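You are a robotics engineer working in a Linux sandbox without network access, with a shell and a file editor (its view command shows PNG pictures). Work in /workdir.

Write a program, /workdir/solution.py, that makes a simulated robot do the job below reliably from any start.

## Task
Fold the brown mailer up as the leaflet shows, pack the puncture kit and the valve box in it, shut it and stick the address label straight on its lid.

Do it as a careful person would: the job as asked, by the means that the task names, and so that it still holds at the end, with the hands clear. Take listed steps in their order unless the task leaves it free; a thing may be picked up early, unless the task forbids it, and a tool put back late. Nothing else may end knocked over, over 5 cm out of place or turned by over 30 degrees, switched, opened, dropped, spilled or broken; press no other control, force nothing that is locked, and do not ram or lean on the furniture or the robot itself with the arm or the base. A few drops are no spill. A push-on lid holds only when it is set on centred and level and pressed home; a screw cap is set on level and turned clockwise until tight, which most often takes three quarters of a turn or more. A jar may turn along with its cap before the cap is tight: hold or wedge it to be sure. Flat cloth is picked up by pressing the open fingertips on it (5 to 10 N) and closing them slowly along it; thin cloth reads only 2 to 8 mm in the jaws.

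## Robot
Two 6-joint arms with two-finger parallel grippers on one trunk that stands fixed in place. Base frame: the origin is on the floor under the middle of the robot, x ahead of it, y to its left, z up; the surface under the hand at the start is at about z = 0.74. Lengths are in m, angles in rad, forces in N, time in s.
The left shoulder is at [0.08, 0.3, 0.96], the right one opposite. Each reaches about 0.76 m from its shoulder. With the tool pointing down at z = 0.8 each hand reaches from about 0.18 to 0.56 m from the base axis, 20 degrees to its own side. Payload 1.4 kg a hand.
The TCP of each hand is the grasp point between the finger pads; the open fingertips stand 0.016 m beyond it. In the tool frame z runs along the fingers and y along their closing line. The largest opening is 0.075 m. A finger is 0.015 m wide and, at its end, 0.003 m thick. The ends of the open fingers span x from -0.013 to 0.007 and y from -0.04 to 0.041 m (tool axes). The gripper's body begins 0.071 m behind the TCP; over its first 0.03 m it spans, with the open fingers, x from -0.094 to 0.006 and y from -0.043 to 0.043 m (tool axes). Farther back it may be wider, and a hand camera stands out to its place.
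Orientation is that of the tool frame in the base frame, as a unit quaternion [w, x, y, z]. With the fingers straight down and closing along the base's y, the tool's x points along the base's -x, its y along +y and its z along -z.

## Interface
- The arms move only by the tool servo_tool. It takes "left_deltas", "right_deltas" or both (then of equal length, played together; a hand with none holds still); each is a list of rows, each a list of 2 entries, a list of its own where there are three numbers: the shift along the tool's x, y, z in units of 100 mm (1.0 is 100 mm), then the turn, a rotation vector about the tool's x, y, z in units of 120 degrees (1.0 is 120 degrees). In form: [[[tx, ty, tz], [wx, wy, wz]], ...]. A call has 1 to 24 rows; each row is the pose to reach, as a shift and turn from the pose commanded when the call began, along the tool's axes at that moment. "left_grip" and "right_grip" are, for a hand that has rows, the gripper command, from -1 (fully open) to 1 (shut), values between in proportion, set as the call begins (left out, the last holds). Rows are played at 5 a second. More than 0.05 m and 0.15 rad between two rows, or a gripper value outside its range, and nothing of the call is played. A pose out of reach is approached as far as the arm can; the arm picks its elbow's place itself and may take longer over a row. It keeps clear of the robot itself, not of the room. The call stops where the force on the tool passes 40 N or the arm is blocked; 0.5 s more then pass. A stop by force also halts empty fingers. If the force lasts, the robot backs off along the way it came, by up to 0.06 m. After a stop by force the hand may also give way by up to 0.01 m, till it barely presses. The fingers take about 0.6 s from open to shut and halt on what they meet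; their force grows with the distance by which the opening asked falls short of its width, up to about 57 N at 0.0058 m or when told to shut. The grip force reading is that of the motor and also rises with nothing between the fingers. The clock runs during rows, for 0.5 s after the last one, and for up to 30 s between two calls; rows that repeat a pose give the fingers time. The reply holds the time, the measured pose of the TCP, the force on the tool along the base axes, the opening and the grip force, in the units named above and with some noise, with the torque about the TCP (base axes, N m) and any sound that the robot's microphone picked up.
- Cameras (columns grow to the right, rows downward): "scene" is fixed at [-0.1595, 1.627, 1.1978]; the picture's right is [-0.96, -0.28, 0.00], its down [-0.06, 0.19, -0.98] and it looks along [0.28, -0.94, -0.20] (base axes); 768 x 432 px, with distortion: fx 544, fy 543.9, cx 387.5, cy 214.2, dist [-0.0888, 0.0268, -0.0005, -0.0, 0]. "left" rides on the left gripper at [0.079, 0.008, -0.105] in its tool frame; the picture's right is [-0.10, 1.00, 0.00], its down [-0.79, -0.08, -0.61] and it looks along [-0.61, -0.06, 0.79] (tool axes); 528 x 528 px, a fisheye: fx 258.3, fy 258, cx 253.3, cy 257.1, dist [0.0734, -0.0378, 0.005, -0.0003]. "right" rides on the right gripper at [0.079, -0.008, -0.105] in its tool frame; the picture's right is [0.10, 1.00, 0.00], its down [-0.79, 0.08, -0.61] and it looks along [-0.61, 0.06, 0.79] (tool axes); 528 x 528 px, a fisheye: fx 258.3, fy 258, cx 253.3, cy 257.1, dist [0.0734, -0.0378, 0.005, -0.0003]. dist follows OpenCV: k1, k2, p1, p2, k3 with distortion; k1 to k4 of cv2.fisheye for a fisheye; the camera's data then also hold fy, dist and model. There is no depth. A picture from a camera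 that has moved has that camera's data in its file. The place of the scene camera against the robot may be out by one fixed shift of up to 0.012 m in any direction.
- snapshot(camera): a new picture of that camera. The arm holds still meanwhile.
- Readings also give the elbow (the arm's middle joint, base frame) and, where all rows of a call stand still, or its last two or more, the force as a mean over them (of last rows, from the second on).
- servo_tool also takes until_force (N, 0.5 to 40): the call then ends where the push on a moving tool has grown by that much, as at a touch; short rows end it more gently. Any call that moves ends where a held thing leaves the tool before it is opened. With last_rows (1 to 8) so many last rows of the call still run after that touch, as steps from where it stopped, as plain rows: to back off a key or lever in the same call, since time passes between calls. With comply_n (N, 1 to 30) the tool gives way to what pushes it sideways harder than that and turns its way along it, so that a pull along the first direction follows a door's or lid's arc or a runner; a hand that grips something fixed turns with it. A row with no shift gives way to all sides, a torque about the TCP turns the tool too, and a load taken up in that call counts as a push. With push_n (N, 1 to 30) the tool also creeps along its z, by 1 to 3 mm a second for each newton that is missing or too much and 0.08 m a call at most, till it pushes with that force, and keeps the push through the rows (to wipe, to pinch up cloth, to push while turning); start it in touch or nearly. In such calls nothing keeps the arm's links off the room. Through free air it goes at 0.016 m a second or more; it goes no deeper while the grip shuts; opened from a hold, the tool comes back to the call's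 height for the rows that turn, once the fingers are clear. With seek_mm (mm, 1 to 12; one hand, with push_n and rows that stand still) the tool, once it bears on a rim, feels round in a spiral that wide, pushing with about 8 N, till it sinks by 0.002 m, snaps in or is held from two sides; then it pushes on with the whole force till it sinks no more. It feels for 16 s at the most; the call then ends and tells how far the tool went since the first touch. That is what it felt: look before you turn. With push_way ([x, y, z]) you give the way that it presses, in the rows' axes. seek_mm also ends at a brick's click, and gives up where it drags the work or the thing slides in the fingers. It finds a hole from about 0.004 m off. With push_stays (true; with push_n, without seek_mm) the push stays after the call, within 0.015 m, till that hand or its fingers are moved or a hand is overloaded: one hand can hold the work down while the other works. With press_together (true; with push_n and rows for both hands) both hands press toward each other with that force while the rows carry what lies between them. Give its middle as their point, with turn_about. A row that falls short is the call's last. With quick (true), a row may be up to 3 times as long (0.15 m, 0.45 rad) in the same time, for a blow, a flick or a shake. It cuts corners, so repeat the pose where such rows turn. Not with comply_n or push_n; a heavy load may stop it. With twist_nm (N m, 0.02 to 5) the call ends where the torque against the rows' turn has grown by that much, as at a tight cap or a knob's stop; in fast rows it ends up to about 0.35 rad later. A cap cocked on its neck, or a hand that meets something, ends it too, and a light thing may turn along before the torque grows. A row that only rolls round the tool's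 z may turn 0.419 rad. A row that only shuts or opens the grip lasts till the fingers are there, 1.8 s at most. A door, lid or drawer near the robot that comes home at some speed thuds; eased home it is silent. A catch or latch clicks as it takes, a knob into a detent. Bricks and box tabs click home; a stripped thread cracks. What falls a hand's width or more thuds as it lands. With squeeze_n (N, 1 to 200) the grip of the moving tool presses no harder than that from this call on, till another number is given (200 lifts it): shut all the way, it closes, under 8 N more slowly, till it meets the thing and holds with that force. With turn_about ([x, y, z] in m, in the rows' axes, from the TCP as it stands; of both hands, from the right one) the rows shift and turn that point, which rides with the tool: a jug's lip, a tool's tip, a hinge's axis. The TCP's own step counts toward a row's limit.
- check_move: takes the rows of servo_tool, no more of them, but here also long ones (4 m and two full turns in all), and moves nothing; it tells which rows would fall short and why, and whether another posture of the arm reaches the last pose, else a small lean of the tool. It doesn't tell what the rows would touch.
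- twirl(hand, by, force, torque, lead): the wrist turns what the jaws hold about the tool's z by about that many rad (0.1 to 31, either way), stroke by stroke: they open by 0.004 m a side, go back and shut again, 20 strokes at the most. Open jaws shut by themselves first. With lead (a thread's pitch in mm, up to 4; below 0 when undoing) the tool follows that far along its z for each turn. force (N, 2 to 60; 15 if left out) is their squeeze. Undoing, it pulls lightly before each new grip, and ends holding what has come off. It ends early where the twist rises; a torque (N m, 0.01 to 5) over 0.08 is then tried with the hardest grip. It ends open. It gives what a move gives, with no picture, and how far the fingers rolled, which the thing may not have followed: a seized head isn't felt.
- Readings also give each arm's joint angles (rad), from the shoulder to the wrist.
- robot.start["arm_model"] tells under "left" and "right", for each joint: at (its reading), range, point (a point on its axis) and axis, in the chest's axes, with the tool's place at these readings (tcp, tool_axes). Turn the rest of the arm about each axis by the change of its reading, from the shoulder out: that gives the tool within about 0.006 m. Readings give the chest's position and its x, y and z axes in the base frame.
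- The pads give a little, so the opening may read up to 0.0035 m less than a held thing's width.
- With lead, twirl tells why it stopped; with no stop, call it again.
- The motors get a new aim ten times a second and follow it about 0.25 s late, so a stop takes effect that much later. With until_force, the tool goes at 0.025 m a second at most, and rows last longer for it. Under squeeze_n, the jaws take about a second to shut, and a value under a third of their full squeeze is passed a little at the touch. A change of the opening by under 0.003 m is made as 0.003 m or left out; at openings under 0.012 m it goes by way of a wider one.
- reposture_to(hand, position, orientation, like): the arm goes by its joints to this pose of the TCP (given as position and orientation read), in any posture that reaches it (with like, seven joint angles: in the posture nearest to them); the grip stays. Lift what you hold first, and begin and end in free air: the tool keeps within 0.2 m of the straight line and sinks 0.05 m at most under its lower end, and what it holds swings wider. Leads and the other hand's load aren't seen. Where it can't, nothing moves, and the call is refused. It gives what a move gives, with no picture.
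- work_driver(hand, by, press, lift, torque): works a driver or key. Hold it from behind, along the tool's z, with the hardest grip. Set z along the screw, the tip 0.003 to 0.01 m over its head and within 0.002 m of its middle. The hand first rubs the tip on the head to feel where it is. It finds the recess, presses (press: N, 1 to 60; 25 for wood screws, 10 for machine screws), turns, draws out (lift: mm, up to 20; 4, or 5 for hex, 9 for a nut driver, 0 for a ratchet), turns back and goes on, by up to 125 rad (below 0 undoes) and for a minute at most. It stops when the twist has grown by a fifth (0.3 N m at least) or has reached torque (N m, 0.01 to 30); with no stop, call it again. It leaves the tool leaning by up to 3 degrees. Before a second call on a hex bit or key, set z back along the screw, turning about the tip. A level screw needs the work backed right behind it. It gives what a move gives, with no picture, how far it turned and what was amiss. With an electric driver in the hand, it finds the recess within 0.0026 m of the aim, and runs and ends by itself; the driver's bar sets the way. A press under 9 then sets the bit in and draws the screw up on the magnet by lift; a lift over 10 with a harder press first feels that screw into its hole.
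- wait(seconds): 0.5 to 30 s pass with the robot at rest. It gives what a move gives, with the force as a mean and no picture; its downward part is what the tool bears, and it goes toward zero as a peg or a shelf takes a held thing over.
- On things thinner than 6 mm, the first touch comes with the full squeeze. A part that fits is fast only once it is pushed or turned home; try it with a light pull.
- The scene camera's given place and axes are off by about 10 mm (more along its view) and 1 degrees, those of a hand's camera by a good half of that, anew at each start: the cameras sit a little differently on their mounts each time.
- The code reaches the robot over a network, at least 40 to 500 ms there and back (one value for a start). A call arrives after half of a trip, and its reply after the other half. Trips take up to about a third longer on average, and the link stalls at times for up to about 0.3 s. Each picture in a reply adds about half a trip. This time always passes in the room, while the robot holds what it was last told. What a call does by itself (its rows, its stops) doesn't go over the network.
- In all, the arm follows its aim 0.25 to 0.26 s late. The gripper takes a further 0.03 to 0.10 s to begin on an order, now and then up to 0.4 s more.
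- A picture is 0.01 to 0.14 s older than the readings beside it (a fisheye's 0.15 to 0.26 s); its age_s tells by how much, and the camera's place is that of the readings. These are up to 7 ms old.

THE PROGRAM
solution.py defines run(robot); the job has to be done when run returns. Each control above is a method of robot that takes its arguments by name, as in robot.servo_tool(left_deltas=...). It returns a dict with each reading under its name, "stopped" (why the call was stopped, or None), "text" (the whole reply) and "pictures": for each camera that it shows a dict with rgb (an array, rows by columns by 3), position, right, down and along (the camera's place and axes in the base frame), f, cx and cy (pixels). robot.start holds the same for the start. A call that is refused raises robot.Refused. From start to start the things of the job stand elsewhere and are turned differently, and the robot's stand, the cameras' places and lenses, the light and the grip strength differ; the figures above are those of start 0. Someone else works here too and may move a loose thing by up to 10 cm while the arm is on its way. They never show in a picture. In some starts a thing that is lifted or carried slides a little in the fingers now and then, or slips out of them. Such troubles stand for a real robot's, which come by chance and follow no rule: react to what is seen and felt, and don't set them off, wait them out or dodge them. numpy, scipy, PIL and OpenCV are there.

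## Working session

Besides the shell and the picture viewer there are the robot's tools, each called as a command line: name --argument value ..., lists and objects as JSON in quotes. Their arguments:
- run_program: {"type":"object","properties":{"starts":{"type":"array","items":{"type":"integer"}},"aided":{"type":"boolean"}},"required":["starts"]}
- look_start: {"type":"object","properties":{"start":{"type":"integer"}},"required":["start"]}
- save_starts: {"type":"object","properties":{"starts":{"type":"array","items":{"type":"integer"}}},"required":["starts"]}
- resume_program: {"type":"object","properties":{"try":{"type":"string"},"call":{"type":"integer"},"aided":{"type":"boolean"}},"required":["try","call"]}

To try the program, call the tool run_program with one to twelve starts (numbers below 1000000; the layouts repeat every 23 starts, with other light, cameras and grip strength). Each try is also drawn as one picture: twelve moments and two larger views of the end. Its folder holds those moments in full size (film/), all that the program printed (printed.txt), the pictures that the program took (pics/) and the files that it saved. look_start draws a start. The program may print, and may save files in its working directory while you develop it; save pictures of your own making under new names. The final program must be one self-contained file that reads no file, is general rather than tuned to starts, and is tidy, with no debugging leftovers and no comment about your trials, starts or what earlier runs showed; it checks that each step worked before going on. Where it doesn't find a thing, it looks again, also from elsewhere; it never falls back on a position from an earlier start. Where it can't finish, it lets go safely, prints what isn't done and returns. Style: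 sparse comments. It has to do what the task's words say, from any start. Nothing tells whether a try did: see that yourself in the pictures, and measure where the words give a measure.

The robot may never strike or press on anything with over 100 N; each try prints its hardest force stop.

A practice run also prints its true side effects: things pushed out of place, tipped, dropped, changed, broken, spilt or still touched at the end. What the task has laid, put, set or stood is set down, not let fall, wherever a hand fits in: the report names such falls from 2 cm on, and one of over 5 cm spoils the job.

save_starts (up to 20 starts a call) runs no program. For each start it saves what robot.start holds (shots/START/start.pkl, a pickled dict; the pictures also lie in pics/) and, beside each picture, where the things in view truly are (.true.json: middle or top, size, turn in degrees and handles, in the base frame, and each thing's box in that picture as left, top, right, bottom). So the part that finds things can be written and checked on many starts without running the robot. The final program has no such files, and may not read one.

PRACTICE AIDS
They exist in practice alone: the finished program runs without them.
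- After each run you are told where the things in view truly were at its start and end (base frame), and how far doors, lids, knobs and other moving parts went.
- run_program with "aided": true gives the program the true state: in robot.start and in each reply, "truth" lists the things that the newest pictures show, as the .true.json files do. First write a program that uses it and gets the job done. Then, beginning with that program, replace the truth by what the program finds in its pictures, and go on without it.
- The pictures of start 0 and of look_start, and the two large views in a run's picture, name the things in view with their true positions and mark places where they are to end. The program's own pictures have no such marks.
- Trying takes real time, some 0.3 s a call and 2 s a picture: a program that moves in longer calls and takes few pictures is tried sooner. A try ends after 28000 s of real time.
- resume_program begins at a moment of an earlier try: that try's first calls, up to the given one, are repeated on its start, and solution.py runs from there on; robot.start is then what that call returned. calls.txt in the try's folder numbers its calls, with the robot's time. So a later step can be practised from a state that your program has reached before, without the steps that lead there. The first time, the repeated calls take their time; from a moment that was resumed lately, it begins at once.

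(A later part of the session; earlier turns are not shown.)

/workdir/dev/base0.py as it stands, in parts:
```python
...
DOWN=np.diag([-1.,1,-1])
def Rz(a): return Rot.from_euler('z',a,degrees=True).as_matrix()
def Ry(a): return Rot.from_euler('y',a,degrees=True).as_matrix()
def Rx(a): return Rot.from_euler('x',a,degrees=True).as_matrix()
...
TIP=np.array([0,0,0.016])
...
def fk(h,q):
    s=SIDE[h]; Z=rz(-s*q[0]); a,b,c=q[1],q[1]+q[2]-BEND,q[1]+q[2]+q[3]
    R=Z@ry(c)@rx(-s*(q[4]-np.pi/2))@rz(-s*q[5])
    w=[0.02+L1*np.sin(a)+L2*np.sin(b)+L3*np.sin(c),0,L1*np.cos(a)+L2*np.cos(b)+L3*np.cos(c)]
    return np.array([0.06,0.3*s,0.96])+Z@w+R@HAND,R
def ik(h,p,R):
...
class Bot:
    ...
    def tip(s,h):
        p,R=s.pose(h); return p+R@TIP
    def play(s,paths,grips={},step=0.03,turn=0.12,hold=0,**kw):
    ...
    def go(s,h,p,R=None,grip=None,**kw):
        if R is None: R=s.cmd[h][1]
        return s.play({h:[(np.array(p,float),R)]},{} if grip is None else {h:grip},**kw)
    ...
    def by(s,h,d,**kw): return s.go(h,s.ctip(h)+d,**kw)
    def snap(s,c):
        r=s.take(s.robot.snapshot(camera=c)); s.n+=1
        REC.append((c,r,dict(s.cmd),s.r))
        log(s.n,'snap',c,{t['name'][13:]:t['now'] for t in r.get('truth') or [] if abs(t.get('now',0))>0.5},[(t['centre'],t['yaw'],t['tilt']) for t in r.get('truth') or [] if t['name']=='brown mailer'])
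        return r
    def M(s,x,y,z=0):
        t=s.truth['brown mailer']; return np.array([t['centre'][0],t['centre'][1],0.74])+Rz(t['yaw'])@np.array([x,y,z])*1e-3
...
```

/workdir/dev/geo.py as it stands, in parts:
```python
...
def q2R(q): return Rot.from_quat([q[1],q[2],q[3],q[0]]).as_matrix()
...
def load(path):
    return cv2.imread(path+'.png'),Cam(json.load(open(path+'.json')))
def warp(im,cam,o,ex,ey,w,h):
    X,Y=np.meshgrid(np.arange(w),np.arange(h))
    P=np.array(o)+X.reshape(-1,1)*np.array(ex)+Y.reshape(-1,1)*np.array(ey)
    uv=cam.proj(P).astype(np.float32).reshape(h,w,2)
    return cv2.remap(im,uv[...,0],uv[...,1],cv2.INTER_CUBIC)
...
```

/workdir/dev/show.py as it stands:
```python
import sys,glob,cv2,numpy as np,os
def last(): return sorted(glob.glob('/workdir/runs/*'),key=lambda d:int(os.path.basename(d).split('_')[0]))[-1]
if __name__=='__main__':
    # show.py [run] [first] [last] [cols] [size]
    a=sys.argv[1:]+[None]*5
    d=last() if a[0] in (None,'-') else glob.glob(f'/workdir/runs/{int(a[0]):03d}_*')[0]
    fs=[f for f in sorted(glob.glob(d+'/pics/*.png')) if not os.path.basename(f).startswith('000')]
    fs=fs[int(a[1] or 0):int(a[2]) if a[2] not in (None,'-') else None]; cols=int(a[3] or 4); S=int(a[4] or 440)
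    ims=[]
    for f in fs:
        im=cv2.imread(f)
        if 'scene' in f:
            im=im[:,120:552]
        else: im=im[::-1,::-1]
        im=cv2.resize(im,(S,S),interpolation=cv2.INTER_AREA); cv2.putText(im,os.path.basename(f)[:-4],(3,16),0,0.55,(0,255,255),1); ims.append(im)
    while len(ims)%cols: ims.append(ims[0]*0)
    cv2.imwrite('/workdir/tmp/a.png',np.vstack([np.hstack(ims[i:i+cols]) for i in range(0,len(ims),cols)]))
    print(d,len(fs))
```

run_program --starts '[10,4]' --aided true

```text
start 10: the program ran to its end; ended at 171 s after 163 calls; force stops 0; side effects: none; picture: runs/006_start10/film.png
truly, at the start (base frame, m): brown mailer middle [0.295, -0.01, 0.741], turned -76.0 degrees; puncture kit middle [0.27, 0.328, 0.748], turned -108.0 degrees; brown mailer inside top [0.299, -0.009, 0.743], turned -76.0 degrees; valve box middle [0.441, 0.347, 0.748], turned 3.0 degrees; address label middle [0.356, -0.334, 0.815], turned -101.0 degrees; brown mailer right outer wall middle [0.321, -0.118, 0.741], turned to 0.0 degrees (shut 90.0, open 0.0); brown mailer right wall top middle [0.329, -0.148, 0.741], turned to 0.0 degrees (shut 90.0, open 0.0); brown mailer left back ear middle [0.355, 0.115, 0.741], turned to 0.0 degrees (shut 90.0, open 0.0); brown mailer right back ear middle [0.406, -0.093, 0.741], turned to 0.0 degrees (shut 90.0, open 0.0); brown mailer left inner wall middle [0.254, 0.157, 0.741], turned to 0.0 degrees (shut 90.0, open 0.0); brown mailer right inner wall middle [0.336, -0.178, 0.741], turned to 0.0 degrees (shut 90.0, open 0.0); brown mailer right front ear middle [0.235, -0.135, 0.741], turned to -0.0 degrees (shut 90.0, open 0.0); brown mailer left wall top middle [0.261, 0.127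, 0.741], turned to 0.0 degrees (shut 90.0, open 0.0); brown mailer back wall middle [0.381, 0.011, 0.741], turned to -0.0 degrees (shut 90.0, open 0.0); brown mailer front wall middle [0.209, -0.032, 0.741], turned to 0.0 degrees (shut 90.0, open 0.0); brown mailer left outer wall middle [0.268, 0.097, 0.741], turned to 0.0 degrees (shut 90.0, open 0.0)
truly, at the end (base frame, m): brown mailer middle [0.295, -0.01, 0.742], turned -76.0 degrees; puncture kit middle [0.27, 0.328, 0.748], turned -108.0 degrees; brown mailer inside top [0.299, -0.009, 0.743], turned -76.0 degrees; valve box middle [0.441, 0.347, 0.748], turned 3.0 degrees; address label middle [0.356, -0.334, 0.815], turned -101.0 degrees; label feeder middle [0.382, -0.34, 0.777], turned -101.0 degrees; brown mailer left inner wall middle [0.254, 0.157, 0.742], turned to -0.0 degrees (shut 90.0, open 0.0); brown mailer right inner wall middle [0.336, -0.178, 0.742], turned to -0.0 degrees (shut 90.0, open 0.0); brown mailer left wall top middle [0.261, 0.127, 0.742], turned to -0.0 degrees (shut 90.0, open 0.0); brown mailer right wall top middle [0.329, -0.148, 0.742], turned to -0.0 degrees (shut 90.0, open 0.0); brown mailer left back ear middle [0.354, 0.115, 0.742], turned to 0.0 degrees (shut 90.0, open 0.0); brown mailer right front ear middle [0.235, -0.135, 0.742], turned to 0.0 degrees (shut 90.0, open 0.0); brown mailer left outer wall middle [0.268, 0.097, 0.742], turned to 0.0 degrees (shut 90.0, open 0.0); brown mailer right outer wall middle [0.321, -0.118, 0.742], turned to 0.0 degrees (shut 90.0, open 0.0); brown mailer left lid wing middle [0.446, 0.122, 0.742], turned to 0.0 degrees (shut 90.0, open 0.0); brown mailer left front ear middle [0.184, 0.073, 0.742], turned to 0.0 degrees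 (shut 90.0, open 0.0)
truly, parts that move: brown mailer right outer wall turns from 90 (shut) to 0 (open) degrees: 0 at the start, 0 to 0 on the way, 0 at the end; brown mailer right wall top turns from 90 (shut) to 0 (open) degrees: 0 at the start, 0 to 0 on the way, -0 at the end; brown mailer left back ear turns from 90 (shut) to 0 (open) degrees: 0 at the start, 0 to 0 on the way, 0 at the end; brown mailer right back ear turns from 90 (shut) to 0 (open) degrees: 0 at the start, 0 to 0 on the way, 0 at the end; brown mailer left inner wall turns from 90 (shut) to 0 (open) degrees: 0 at the start, 0 to 0 on the way, -0 at the end; brown mailer right inner wall turns from 90 (shut) to 0 (open) degrees: 0 at the start, 0 to 0 on the way, -0 at the end; brown mailer right front ear turns from 90 (shut) to 0 (open) degrees: -0 at the start, -0 to -0 on the way, 0 at the end; brown mailer left wall top turns from 90 (shut) to 0 (open) degrees: 0 at the start, 0 to 0 on the way, -0 at the end

start 4: the program ran to its end; ended at 178 s after 163 calls; force stops 0; side effects: none; picture: runs/006_start4/film.png
truly, at the start (base frame, m): brown mailer middle [0.343, 0.023, 0.741], turned -61.0 degrees; puncture kit middle [0.251, 0.323, 0.748], turned 49.0 degrees; brown mailer inside top [0.347, 0.025, 0.743], turned -61.0 degrees; valve box middle [0.397, 0.271, 0.748], turned -140.0 degrees; address label middle [0.462, -0.26, 0.815], turned -76.0 degrees; brown mailer right front ear middle [0.318, -0.113, 0.741], turned to -0.0 degrees (shut 90.0, open 0.0); brown mailer right outer wall middle [0.397, -0.074, 0.741], turned to 0.0 degrees (shut 90.0, open 0.0); brown mailer left back ear middle [0.368, 0.159, 0.741], turned to 0.0 degrees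 (shut 90.0, open 0.0); brown mailer left inner wall middle [0.26, 0.174, 0.741], turned to 0.0 degrees (shut 90.0, open 0.0); brown mailer right wall top middle [0.412, -0.101, 0.741], turned to 0.0 degrees (shut 90.0, open 0.0); brown mailer left wall top middle [0.275, 0.147, 0.741], turned to 0.0 degrees (shut 90.0, open 0.0); brown mailer front wall middle [0.266, -0.02, 0.741], turned to 0.0 degrees (shut 90.0, open 0.0); brown mailer left outer wall middle [0.29, 0.12, 0.741], turned to 0.0 degrees (shut 90.0, open 0.0); brown mailer right inner wall middle [0.426, -0.128, 0.741], turned to 0.0 degrees (shut 90.0, open 0.0); brown mailer left lid wing middle [0.455, 0.19, 0.741], turned to 0.0 degrees (shut 90.0, open 0.0); brown mailer right back ear middle [0.472, -0.028, 0.741], turned to 0.0 degrees (shut 90.0, open 0.0)
truly, at the end (base frame, m): brown mailer middle [0.373, 0.028, 0.742], turned -61.0 degrees; puncture kit middle [0.251, 0.323, 0.748], turned 49.0 degrees; brown mailer inside top [0.376, 0.03, 0.743], turned -61.0 degrees; valve box middle [0.397, 0.271, 0.748], turned -140.0 degrees; address label middle [0.462, -0.26, 0.815], turned -76.0 degrees; brown mailer left inner wall middle [0.29, 0.179, 0.742], turned to 0.0 degrees (shut 90.0, open 0.0); label feeder middle [0.487, -0.254, 0.777], turned -76.0 degrees; brown mailer left wall top middle [0.304, 0.152, 0.742], turned to 0.0 degrees (shut 90.0, open 0.0); brown mailer left back ear middle [0.398, 0.164, 0.742], turned to 0.0 degrees (shut 90.0, open 0.0); brown mailer left lid wing middle [0.484, 0.195, 0.742], turned to 0.0 degrees (shut 90.0, open 0.0); brown mailer left outer wall middle [0.319, 0.125, 0.742], turned to -0.0 degrees (shut 90.0, open 0.0); brown mailer right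 front ear middle [0.348, -0.108, 0.742], turned to 0.0 degrees (shut 90.0, open 0.0); brown mailer left front ear middle [0.244, 0.079, 0.742], turned to 0.0 degrees (shut 90.0, open 0.0); brown mailer right inner wall middle [0.456, -0.123, 0.742], turned to -0.0 degrees (shut 90.0, open 0.0); brown mailer right wall top middle [0.441, -0.096, 0.742], turned to -0.0 degrees (shut 90.0, open 0.0); brown mailer back wall middle [0.451, 0.071, 0.742], turned to -0.0 degrees (shut 90.0, open 0.0)
truly, parts that move: brown mailer right front ear turns from 90 (shut) to 0 (open) degrees: -0 at the start, -0 to -0 on the way, 0 at the end; brown mailer right outer wall turns from 90 (shut) to 0 (open) degrees: 0 at the start, 0 to 0 on the way, 0 at the end; brown mailer left back ear turns from 90 (shut) to 0 (open) degrees: 0 at the start, 0 to 0 on the way, 0 at the end; brown mailer left inner wall turns from 90 (shut) to 0 (open) degrees: 0 at the start, 0 to 0 on the way, 0 at the end; brown mailer right wall top turns from 90 (shut) to 0 (open) degrees: 0 at the start, 0 to 0 on the way, -0 at the end; brown mailer left wall top turns from 90 (shut) to 0 (open) degrees: 0 at the start, 0 to 0 on the way, 0 at the end; brown mailer front wall turns from 90 (shut) to 0 (open) degrees: 0 at the start, 0 to 0 on the way, 0 at the end; brown mailer left outer wall turns from 90 (shut) to 0 (open) degrees: 0 at the start, 0 to 0 on the way, -0 at the end
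```

```bash
cd /workdir/dev; cat > an1.py <<'EOF'
import os; os.chdir('/workdir/tmp')
exec(open('/workdir/dev/base0.py').read())
for run in ('006_start10','006_start4'):
    st,rec=pickle.load(open(f'/workdir/runs/{run}/rec.pkl','rb'))
    for h in ('left','right'):
        rows=[]; qp=None
        for c,r,cmd,_ in rec:
            if c: continue
            q=np.array(r[h+'_joint angles'])[[0,1,3,4,5,6]]; qc=ik(h,*cmd[h])
            if qp is not None and np.abs(qc-qcp).max()>1e-4 and (cmd[h][0]+cmd[h][1]@TIP)[2]>0.76: rows.append(np.r_[q-qp,qc-q,q,fk(h,q)[0]-r[h+'_position']])
            qp=q; qcp=qc
        A=np.array(rows); print(run,h,len(A),'fk err',np.abs(A[:,18:]).max(0))
        for j in range(6):
            up=A[A[:,j]>0.004,6+j]*1e3; dn=A[A[:,j]<-0.004,6+j]*1e3; ub=A[A[:,j]>0.1,6+j]*1e3; db=A[A[:,j]<-0.1,6+j]*1e3
            print(j,'up %.1f+-%.1f dn %.1f+-%.1f | big up %.1f dn %.1f'%(up.mean(),up.std(),dn.mean(),dn.std(),ub.mean(),db.mean()))
print(np.round(A[:24,[1,7,13,2,8,14,3,9]]*1e3))
EOF
python3 an1.py; grep snap ../runs/006_start4/log.txt | awk '{print $1,$5,$6,$8}' | tr '\n' ' '
```

```text
006_start10 left 56 fk err [0.0006 0.0007 0.0007]
0 up 5.0+-5.6 dn -3.1+-2.0 | big up 5.1 dn -3.2
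1 up 8.7+-10.7 dn -11.5+-10.9 | big up 10.9 dn -9.6
2 up 12.8+-25.8 dn -8.3+-9.0 | big up 17.2 dn -7.1
3 up 4.7+-5.9 dn -12.9+-44.7 | big up 2.2 dn -21.4
4 up 9.4+-12.6 dn -5.4+-6.9 | big up 12.8 dn -6.4
5 up 7.2+-2.9 dn -7.5+-6.7 | big up 8.2 dn -6.6
006_start10 right 56 fk err [0.0008 0.001  0.0008]
0 up 4.7+-5.1 dn -4.3+-2.3 | big up 3.9 dn -4.2
1 up 15.5+-5.9 dn -10.9+-7.8 | big up 18.3 dn -8.5
2 up 11.6+-24.0 dn -16.5+-6.3 | big up 22.4 dn -21.1
3 up 10.6+-4.7 dn -15.5+-45.3 | big up 12.4 dn -33.3
4 up 9.3+-9.9 dn -3.3+-5.7 | big up 14.1 dn -3.9
5 up 7.1+-2.7 dn -5.5+-8.9 | big up 8.1 dn -5.9
006_start4 left 55 fk err [0.0006 0.0008 0.0009]
0 up 5.3+-3.0 dn -3.9+-4.0 | big up 6.4 dn -3.8
1 up 9.2+-6.4 dn -15.3+-5.2 | big up 10.4 dn -11.6
2 up 9.1+-4.9 dn -8.2+-6.4 | big up 11.2 dn -8.6
3 up 8.5+-5.0 dn -6.3+-7.6 | big up 9.8 dn -8.5
4 up 6.4+-3.3 dn -5.9+-8.0 | big up 8.1 dn -9.0
5 up 6.0+-3.2 dn -6.9+-3.4 | big up 6.5 dn -7.0
006_start4 right 55 fk err [0.0006 0.0008 0.0007]
0 up 4.8+-1.5 dn -3.3+-3.0 | big up 5.7 dn -4.7
1 up 11.4+-12.8 dn -13.6+-7.9 | big up 16.3 dn -14.1
2 up 6.1+-5.4 dn -12.1+-9.6 | big up 6.5 dn -10.9
3 up 7.4+-7.1 dn -5.4+-7.6 | big up 6.6 dn -8.5
4 up 5.9+-3.0 dn -3.1+-7.6 | big up 5.5 dn -3.8
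5 up 4.9+-3.1 dn -5.3+-2.5 | big up 5.9 dn -6.2
[[ 639.   26.  763. -579.  -31. 1051.  -68.   22.]
 [  47.  -25.  810.  -33.   10. 1018.   71.  -10.]
 [   0.    4.  810.    1.   -6. 1019.  -14.  -11.]
 [  57.   10.  867. -195.    0.  824.  114.    0.]
 [  18.   -7.  885.  351.   -3. 1175. -576.   -4.]
 [  45.   22.  930.  -42.  -22. 1133.  -14.   -1.]
 [ -42.  -20.  888.  148.    2. 1281.  -82.   -8.]
 [-357.  -16.  531.  653.   10. 1934. -519.  -13.]
 [  15.   17.  546.   -9.   -9. 1925.  -20.  -14.]
 [   0.   10.  546.    0.  -11. 1925.    0.   -4.]
 [ 269.   15.  815. -522.  -16. 1403.  647.   15.]
 [  14.   20.  829.  -64.  -22. 1339.   58.   12.]
 [  35.   18.  864.  -42.  -21. 1297.   12.   14.]
 [ -63.   -2.  801.  -74.   -7. 1223.   68.    9.]
 [  -2.   -3.  799.  -27.  -11. 1196.   37.    9.]
 [   2.    2.  801.    1.    3. 1197.  -14.    1.]
 [ 232.   17. 1033. -522.  -20.  675.  174.   14.]
 [ -49.  -22.  984.  149.    1.  824.  -70.    0.]
 [ -33.  -16.  951.   40.    3.  864.    2.    1.]
 [-180.  -10.  771.  548.    1. 1412. -178.    3.]
 [  -3.  -17.  768.   19.    9. 1431.  -17.   -4.]
 [  31.   21.  799.  -59.  -15. 1372.    1.    8.]
 [   9.  -25.  808. -131.   16. 1241. -153.  -19.]
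 [  33.   14.  841. -154.   -6. 1087.   91.    5.]]
4 [([0.343, 0.023, -61.0, 8 [([0.343, 0.023, -61.0, 12 [([0.343, 0.023, -61.0, 16 [([0.343, 0.023, -61.0, 20 [([0.343, 0.023, -61.0, 24 [([0.343, 0.023, -61.0, 28 [([0.343, 0.023, -61.0, 32 [([0.343, 0.023, -61.0, 36 [([0.343, 0.023, -61.0, 40 [([0.343, 0.023, -61.0, 44 [([0.343, 0.023, -61.0, 48 [([0.343, 0.023, -61.0, 52 [([0.343, 0.023, -61.0, 56 [([0.343, 0.023, -61.0, 60 [([0.343, 0.023, -61.0, 64 [([0.343, 0.023, -61.0, 68 [([0.343, 0.023, -61.0, 70 [([0.343, 0.023, -61.0, 72 [([0.343, 0.023, -61.0, 75 [([0.343, 0.023, -61.0, 77 [([0.35, 0.031, -61.0, 79 [([0.363, 0.046, -61.0, 85 [([0.359, 0.041, -61.0, 89 [([0.359, 0.041, -61.0, 93 [([0.359, 0.041, -61.0, 97 [([0.359, 0.041, -61.0, 101 [([0.359, 0.041, -61.0, 105 [([0.359, 0.041, -61.0, 109 [([0.359, 0.041, -61.0, 113 [([0.359, 0.041, -61.0, 117 [([0.359, 0.041, -61.0, 121 [([0.359, 0.041, -61.0, 125 [([0.359, 0.041, -61.0, 129 [([0.359, 0.041, -61.0, 133 [([0.359, 0.041, -61.0, 137 [([0.359, 0.041, -61.0, 141 [([0.359, 0.041, -61.0, 145 [([0.359, 0.041, -61.0, 149 [([0.359, 0.041, -61.0, 151 [([0.359, 0.041, -61.0, 153 [([0.359, 0.041, -61.0, 156 [([0.359, 0.041, -61.0, 158 [([0.362, 0.039, -61.0, 160 [([0.376, 0.026, -61.0, 
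```

```bash
cd /workdir/dev; python3 - <<'EOF'
s=open('base0.py').read()
s=s.replace("    def snap(s,c):",'''    def settle(s,h,p,R=None,n=2,**kw):
        s.go(h,p,R,**kw)
        for k in range(n):
            e=p-s.tip(h)
            if np.linalg.norm(e)<0.0015: break
            s.by(h,e,step=0.003)
    def snap(s,c):''')
open('base0.py','w').write(s)
EOF
cat > e3.py <<'EOF'
def main(b):
    yaw=b.truth['brown mailer']['yaw']+90
    b.play({'left':[(np.array([0.35,0.3,0.95]),DOWN)],'right':[(np.array([0.3,-0.2,0.95]),DOWN)]},{'left':-1,'right':1})
    # look at the left fingers from the side
    b.play({'left':[(np.array([0.36,0.06,0.90]),DOWN)],'right':[(np.array([0.35,-0.06,1.0]),Rz(90)@Ry(-30)@DOWN)]})
    b.snap('right')
    b.play({'left':[(np.array([0.38,0.03,0.88]),DOWN)],'right':[(np.array([0.35,-0.04,1.0]),Rz(90)@Ry(-40)@DOWN)]},{'left':1})
    b.snap('right')
    b.play({'left':[(np.array([0.38,0.03,0.88]),Rz(90)@DOWN)],'right':[(np.array([0.35,-0.04,1.0]),Rz(90)@Ry(-40)@DOWN)]},{'left':0.3})
    b.snap('right')
    b.go('left',[0.38,0.3,0.9],DOWN,grip=-1)
    Rr=Rz(yaw+70)@Ry(-15)@DOWN
    b.go('right',b.M(20,0,100),Rr)
    b.settle('right',b.M(20,0,15),step=0.01)
    b.by('right',[0,0,-0.035],step=0.005)
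    b.snap('right')
    R=Rz(yaw)@Rx(-30)@DOWN
    off=R@[0,0.039,0]
    b.go('left',b.M(-220,0,50)-off,R)
    b.settle('left',b.M(-216,0,10)-off,step=0.01)
    b.snap('left')
    b.by('left',[0,0,-0.018],step=0.003)
    b.snap('left')
    u=Rz(yaw)@[0,-1,0]
    for k in range(3):
        b.by('left',u*0.01,step=0.003)
    b.snap('left')
    for k in range(5):
        b.by('left',u*0.001+[0,0,0.008],step=0.003)
        b.snap('left')
    b.snap('scene')
EOF
cat base0.py e3.py > ../solution.py
```

```text
(no output)
```

run_program --starts '[6]' --aided true

```text
start 6: the program ran to its end; ended at 43 s after 36 calls; force stops 0; side effects: spares box is still touched; picture: runs/007_start6/film.png
truly, at the start (base frame, m): brown mailer middle [0.34, 0.121, 0.741], turned -109.0 degrees; puncture kit middle [0.359, 0.399, 0.748], turned -168.0 degrees; brown mailer inside top [0.344, 0.12, 0.743], turned -109.0 degrees; valve box middle [0.493, 0.376, 0.748], turned 126.0 degrees; address label middle [0.512, -0.208, 0.815], turned -69.0 degrees; brown mailer right outer wall middle [0.304, 0.016, 0.741], turned to 0.0 degrees (shut 90.0, open 0.0); brown mailer right wall top middle [0.294, -0.013, 0.741], turned to 0.0 degrees (shut 90.0, open 0.0); brown mailer right front ear middle [0.223, 0.048, 0.741], turned to -0.0 degrees (shut 90.0, open 0.0); brown mailer right inner wall middle [0.285, -0.042, 0.741], turned to 0.0 degrees (shut 90.0, open 0.0); brown mailer left front ear middle [0.292, 0.251, 0.741], turned to -0.0 degrees (shut 90.0, open 0.0); brown mailer right back ear middle [0.389, -0.009, 0.741], turned to 0.0 degrees (shut 90.0, open 0.0); brown mailer front wall middle [0.256, 0.15, 0.741], turned to 0.0 degrees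 (shut 90.0, open 0.0); brown mailer left wall top middle [0.386, 0.255, 0.741], turned to 0.0 degrees (shut 90.0, open 0.0); brown mailer left outer wall middle [0.376, 0.226, 0.741], turned to 0.0 degrees (shut 90.0, open 0.0); brown mailer left inner wall middle [0.396, 0.284, 0.741], turned to 0.0 degrees (shut 90.0, open 0.0); brown mailer back wall middle [0.425, 0.092, 0.741], turned to -0.0 degrees (shut 90.0, open 0.0)
truly, at the end (base frame, m): brown mailer middle [0.34, 0.121, 0.741], turned -109.0 degrees; puncture kit middle [0.359, 0.399, 0.748], turned -168.0 degrees; brown mailer inside top [0.344, 0.12, 0.743], turned -109.0 degrees; valve box middle [0.493, 0.376, 0.748], turned 126.0 degrees; address label middle [0.512, -0.208, 0.815], turned -69.0 degrees; brown mailer left inner wall middle [0.396, 0.284, 0.742], turned to 0.0 degrees (shut 90.0, open 0.0); brown mailer left wall top middle [0.386, 0.255, 0.742], turned to -0.0 degrees (shut 90.0, open 0.0); brown mailer left outer wall middle [0.376, 0.226, 0.742], turned to 0.0 degrees (shut 90.0, open 0.0); brown mailer front wall middle [0.256, 0.15, 0.742], turned to 0.0 degrees (shut 90.0, open 0.0); brown mailer right outer wall middle [0.304, 0.016, 0.741], turned to 0.0 degrees (shut 90.0, open 0.0); brown mailer back wall middle [0.425, 0.092, 0.741], turned to 0.0 degrees (shut 90.0, open 0.0); brown mailer left back ear middle [0.458, 0.194, 0.742], turned to 0.0 degrees (shut 90.0, open 0.0); brown mailer left front ear middle [0.292, 0.251, 0.742], turned to 0.0 degrees (shut 90.0, open 0.0); brown mailer right front ear middle [0.223, 0.048, 0.742], turned to 0.0 degrees (shut 90.0, open 0.0); brown mailer right wall top middle [0.294, -0.013, 0.741], turned to -0.0 degrees (shut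 90.0, open 0.0); brown mailer right back ear middle [0.389, -0.009, 0.742], turned to 0.0 degrees (shut 90.0, open 0.0)
truly, parts that move: brown mailer right outer wall turns from 90 (shut) to 0 (open) degrees: 0 at the start, 0 to 0 on the way, 0 at the end; brown mailer right wall top turns from 90 (shut) to 0 (open) degrees: 0 at the start, 0 to 0 on the way, -0 at the end; brown mailer right front ear turns from 90 (shut) to 0 (open) degrees: -0 at the start, -0 to -0 on the way, 0 at the end; brown mailer right inner wall turns from 90 (shut) to 0 (open) degrees: 0 at the start, 0 to 0 on the way, -0 at the end; brown mailer left front ear turns from 90 (shut) to 0 (open) degrees: -0 at the start, -0 to -0 on the way, 0 at the end; brown mailer right back ear turns from 90 (shut) to 0 (open) degrees: 0 at the start, 0 to 0 on the way, 0 at the end; brown mailer front wall turns from 90 (shut) to 0 (open) degrees: 0 at the start, 0 to 0 on the way, 0 at the end; brown mailer left wall top turns from 90 (shut) to 0 (open) degrees: 0 at the start, 0 to 0 on the way, -0 at the end
```

```bash
cd /workdir/dev; python3 show.py; d=$(ls -d ../runs/* | tail -1); tail -n +8 $d/log.txt | cut -c1-170
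```

```text
/workdir/runs/007_start6 13
5 snap right {} [([0.34, 0.121, 0.741], -109.0, 0)]
6 left tip [0.3635 0.0355 0.88  ] err mm [-15.7   5.1   0. ] deg [  1.1   2.8 -12.3] F [-2.3, 0.9, 1.4] gap 0.0259
6 right tip [ 0.3725 -0.0488  0.9973] err mm [21.3 -8.3 -2.4] deg [-2.1 -3.7 -2.3] F [4.8, -1.3, 0.2] gap 0.0
   !! None ['left hand out of reach, approached as far as the arm can: row 14 (row 14: joint 6 at its end (1 is at the shoulder); short by 0.001 m and 0.122 rad)']
7 snap right {} [([0.34, 0.121, 0.741], -109.0, 0)]
8 left tip [0.371  0.2964 0.8929] err mm [-9.6 -3.4 -7.1] deg [-0.8 -2.1  5.6] F [0.8, -0.2, -0.7] gap 0.0746
9 right tip [0.2957 0.1126 0.8569] err mm [-36.7   9.7  16.8] deg [2.5 3.4 2.4] F [-3.3, -5.6, -1.6] gap 0.0
10 right tip [0.2913 0.1185 0.7742] err mm [-41.1  15.6  19.1] deg [2.7 3.5 2.6] F [-1.2, -2.8, 0.8] gap 0.0
11 right tip [0.3276 0.1026 0.7485] err mm [-47.   16.4  12.7] deg [1.8 3.7 2.2] F [-3.7, -2.6, 1.9] gap 0.0
12 right tip [0.3368 0.1046 0.7537] err mm [-43.8  18.8  11.4] deg [2.4 3.3 2.1] F [-2.0, -2.5, 0.9] gap 0.0
13 right tip [0.3362 0.1054 0.7453] err mm [-44.4  19.6  38. ] deg [2.4 3.3 2.2] F [-2.2, -4.5, 9.9] gap 0.0
14 snap right {} [([0.34, 0.121, 0.741], -109.0, 0)]
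15 left tip [0.3952 0.2927 0.8074] err mm [-6.8 -4.  -2.1] deg [-0.6 -3.   5.3] F [-0.4, -1.5, -1.0] gap 0.0746
16 left tip [0.3988 0.2921 0.7682] err mm [-2.1 -0.9 -1.3] deg [-0.7 -3.5  5.3] F [-0.7, -0.4, 1.2] gap 0.0746
17 left tip [0.3982 0.2924 0.7676] err mm [-3.2 -1.8 -3.1] deg [-0.8 -3.2  5.4] F [-2.4, -0.1, 1.8] gap 0.0746
18 left tip [0.3972 0.2926 0.768 ] err mm [-5.2 -2.5 -4.6] deg [-0.8 -3.   5.4] F [-1.5, -0.6, 1.0] gap 0.0746
19 snap left {} [([0.34, 0.121, 0.741], -109.0, 0)]
20 left tip [0.3972 0.2924 0.7566] err mm [-5.2 -2.7  1.9] deg [-0.8 -2.6  5.4] F [-2.5, -0.1, 3.2] gap 0.0742
21 snap left {} [([0.34, 0.121, 0.741], -109.0, 0)]
22 left tip [0.399  0.2904 0.7566] err mm [-0.3  4.8  2. ] deg [-0.5 -2.7  5.9] F [2.4, 5.1, 4.3] gap 0.0746
23 left tip [0.3992 0.2857 0.7558] err mm [3.1 9.2 1.4] deg [ 0.7 -3.5  5.8] F [1.9, 4.8, 5.6] gap 0.0746
24 left tip [0.3996 0.2774 0.7559] err mm [ 6.6 10.3  1.5] deg [ 1.  -4.   5.9] F [1.9, 5.4, 4.8] gap 0.0746
25 snap left {} [([0.34, 0.121, 0.741], -109.0, 0)]
26 left tip [0.399  0.2741 0.7565] err mm [ 6.4  7.9 -5.9] deg [ 0.8 -3.9  5.5] F [1.2, 2.7, 0.7] gap 0.0746
27 snap left {} [([0.34, 0.121, 0.741], -109.0, 0)]
28 left tip [0.3983 0.2726 0.7596] err mm [  6.    7.4 -10.8] deg [ 0.8 -4.1  5.3] F [2.3, 2.0, 0.2] gap 0.0746
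29 snap left {} [([0.34, 0.121, 0.741], -109.0, 0)]
30 left tip [0.3914 0.2634 0.7679] err mm [ -0.3  -0.5 -10.7] deg [-0.5 -2.8  5.3] F [0.8, -0.1, 0.1] gap 0.0746
31 snap left {} [([0.34, 0.121, 0.741], -109.0, 0)]
32 left tip [0.3906 0.262  0.7754] err mm [ -0.7  -0.9 -11.2] deg [-0.6 -2.7  5.1] F [2.2, 0.0, -1.1] gap 0.0746
33 snap left {} [([0.34, 0.121, 0.741], -109.0, 0)]
34 left tip [0.3895 0.2604 0.7847] err mm [-1.4 -1.6 -9.9] deg [-0.6 -2.7  5.1] F [0.1, -0.1, -0.9] gap 0.0746
35 snap left {} [([0.34, 0.121, 0.741], -109.0, 0)]
36 snap scene {} [([0.34, 0.121, 0.741], -109.0, 0)]
```

View /workdir/tmp/a.png

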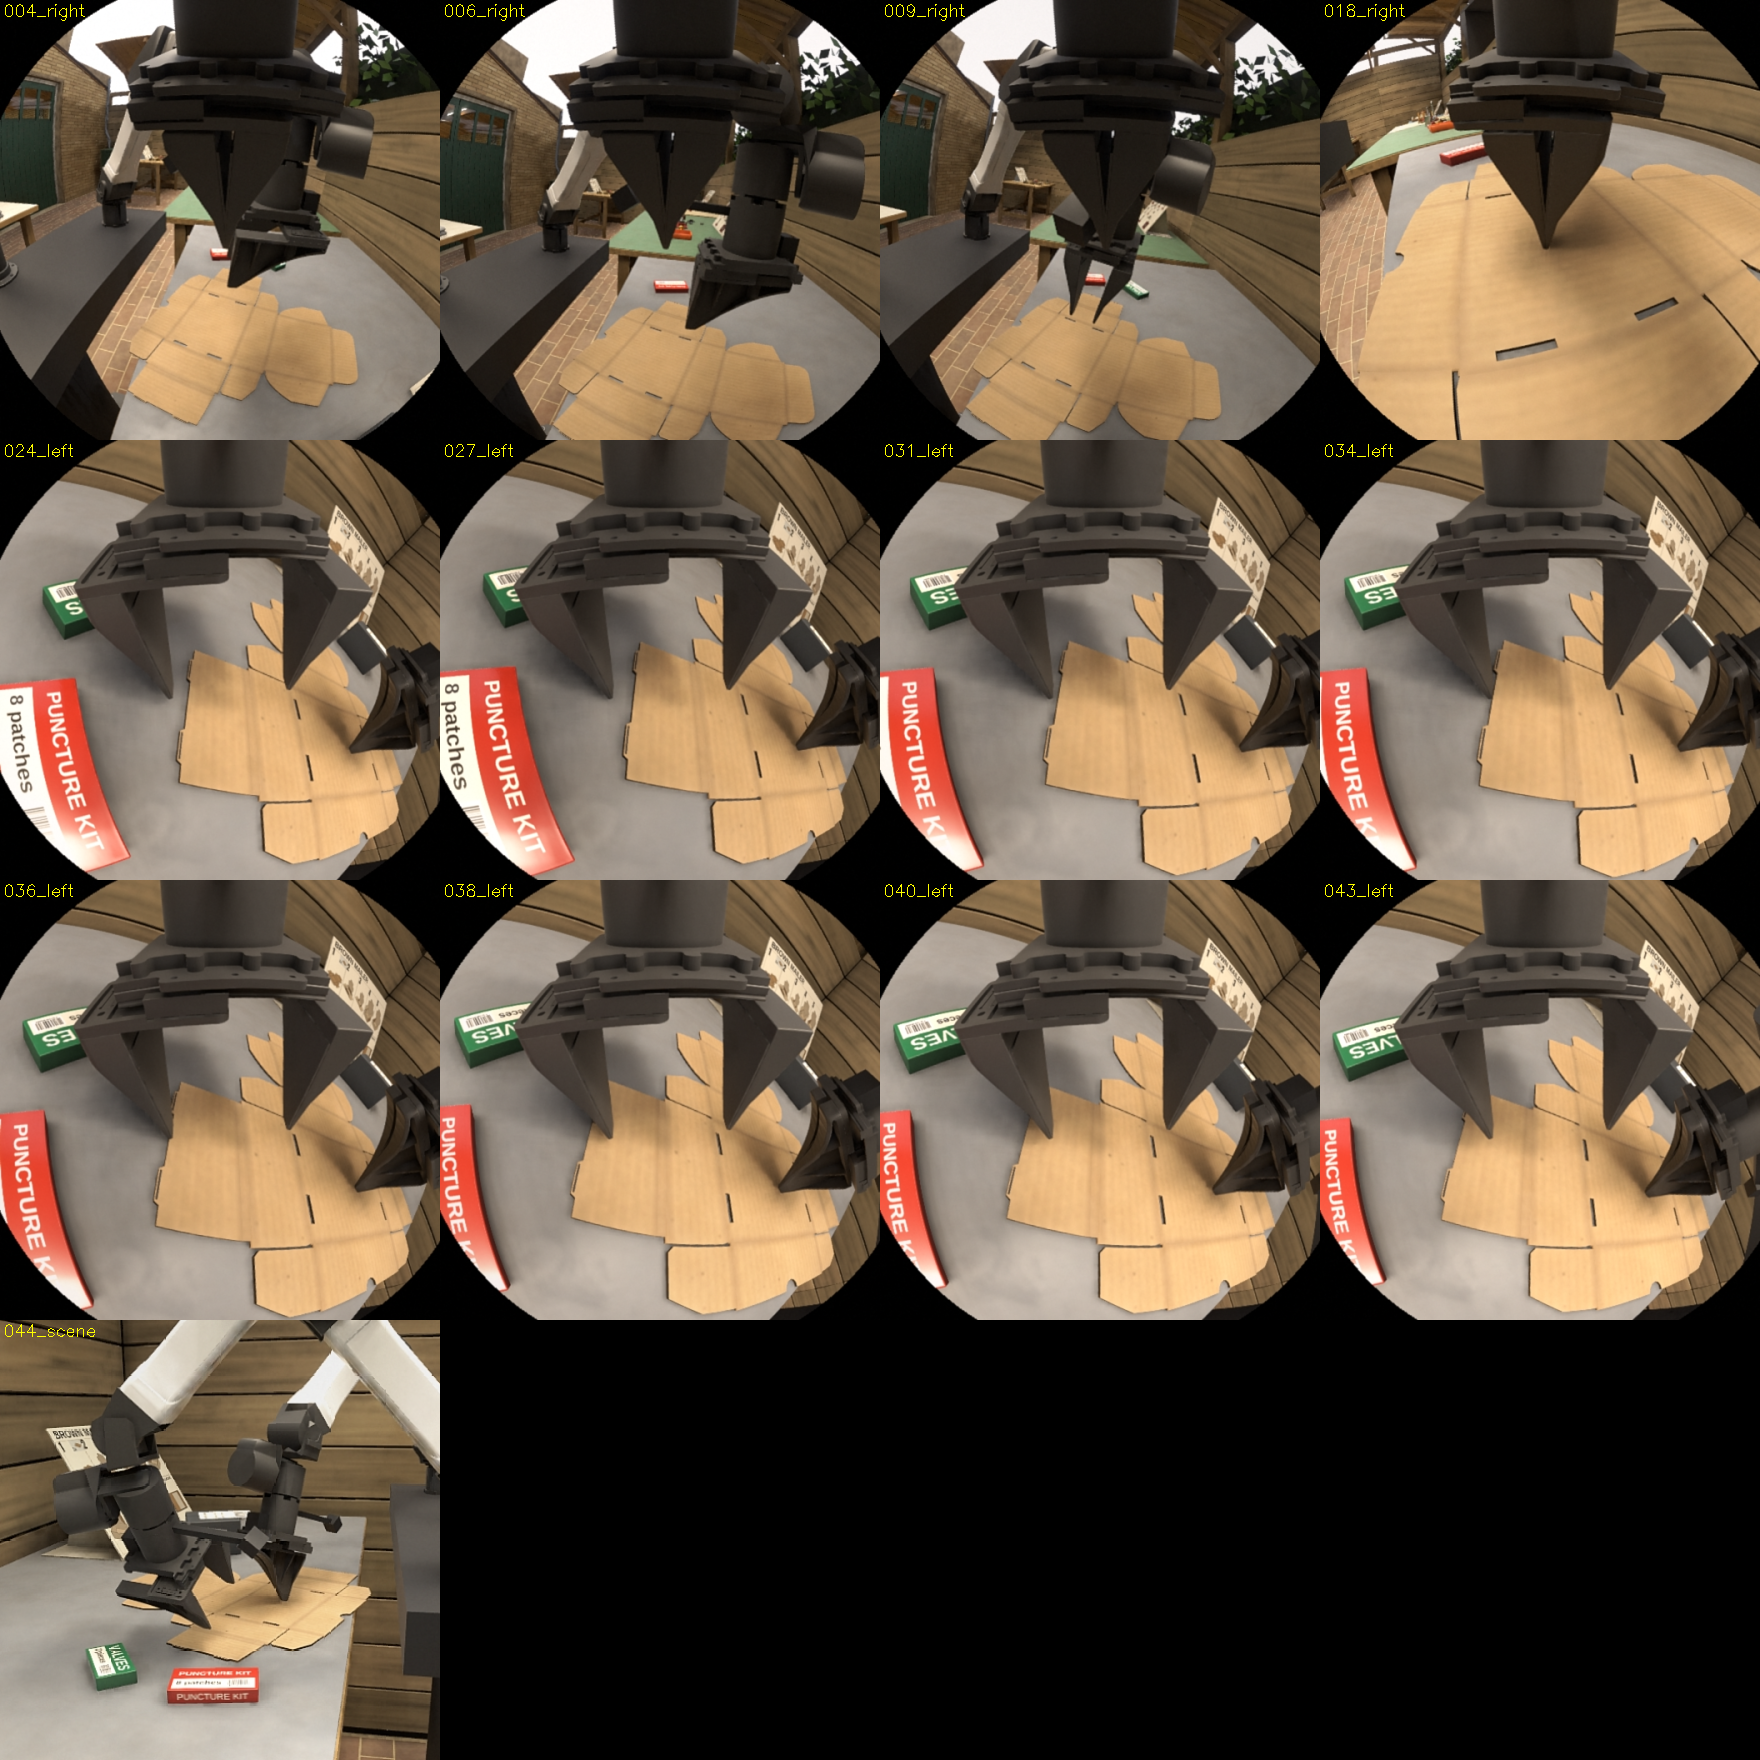

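```bash
cd /workdir/dev; python3 - <<'EOF'
from geo import *
d='../runs/007_start6/'
st,rec=pickle.load(open(d+'rec.pkl','rb'))
sn=[x for x in rec if x[0]]
out=[]
def grid(w,k,a0,b0):
    w=np.clip((w/255.)**0.55*255,0,255).astype(np.uint8)
    for i in range(0,w.shape[1],int(0.01/k)): cv2.line(w,(i,0),(i,w.shape[0]),(255,255,0) if i!=a0 else (0,0,255),1) if i%int(0.02/k)==0 else None
    for i in range(0,w.shape[0],int(0.02/k)): cv2.line(w,(0,i),(w.shape[1],i),(255,255,0) if i!=b0 else (0,0,255),1)
    return w
k=0.00025
c,r,cmd,rd=sn[1]; im,cam=load(d+'pics/006_right')
p=np.array(rd['left_position']); R=q2R(rd['left_orientation'])
out.append(grid(warp(im,cam,p+R@[0.04,0,-0.12],R@[-k,0,0],R@[0,0,k],640,640),k,160,480))
# own fingers, from own camera, on plane x=0.006
for f,rd in (('018_right',sn[3][3]),('024_left',sn[4][3])):
    h=f[4:]; im,cam=load(d+'pics/'+f); p=np.array(rd[h+'_position']); R=q2R(rd[h+'_orientation'])
    out.append(grid(warp(im,cam,p+R@[0.006,0.08,-0.12],R@[0,-k,0],R@[0,0,k],640,640),k,320,480))
cv2.imwrite('../tmp/a.png',np.hstack(out))
EOF
```

```text
(no output)
```

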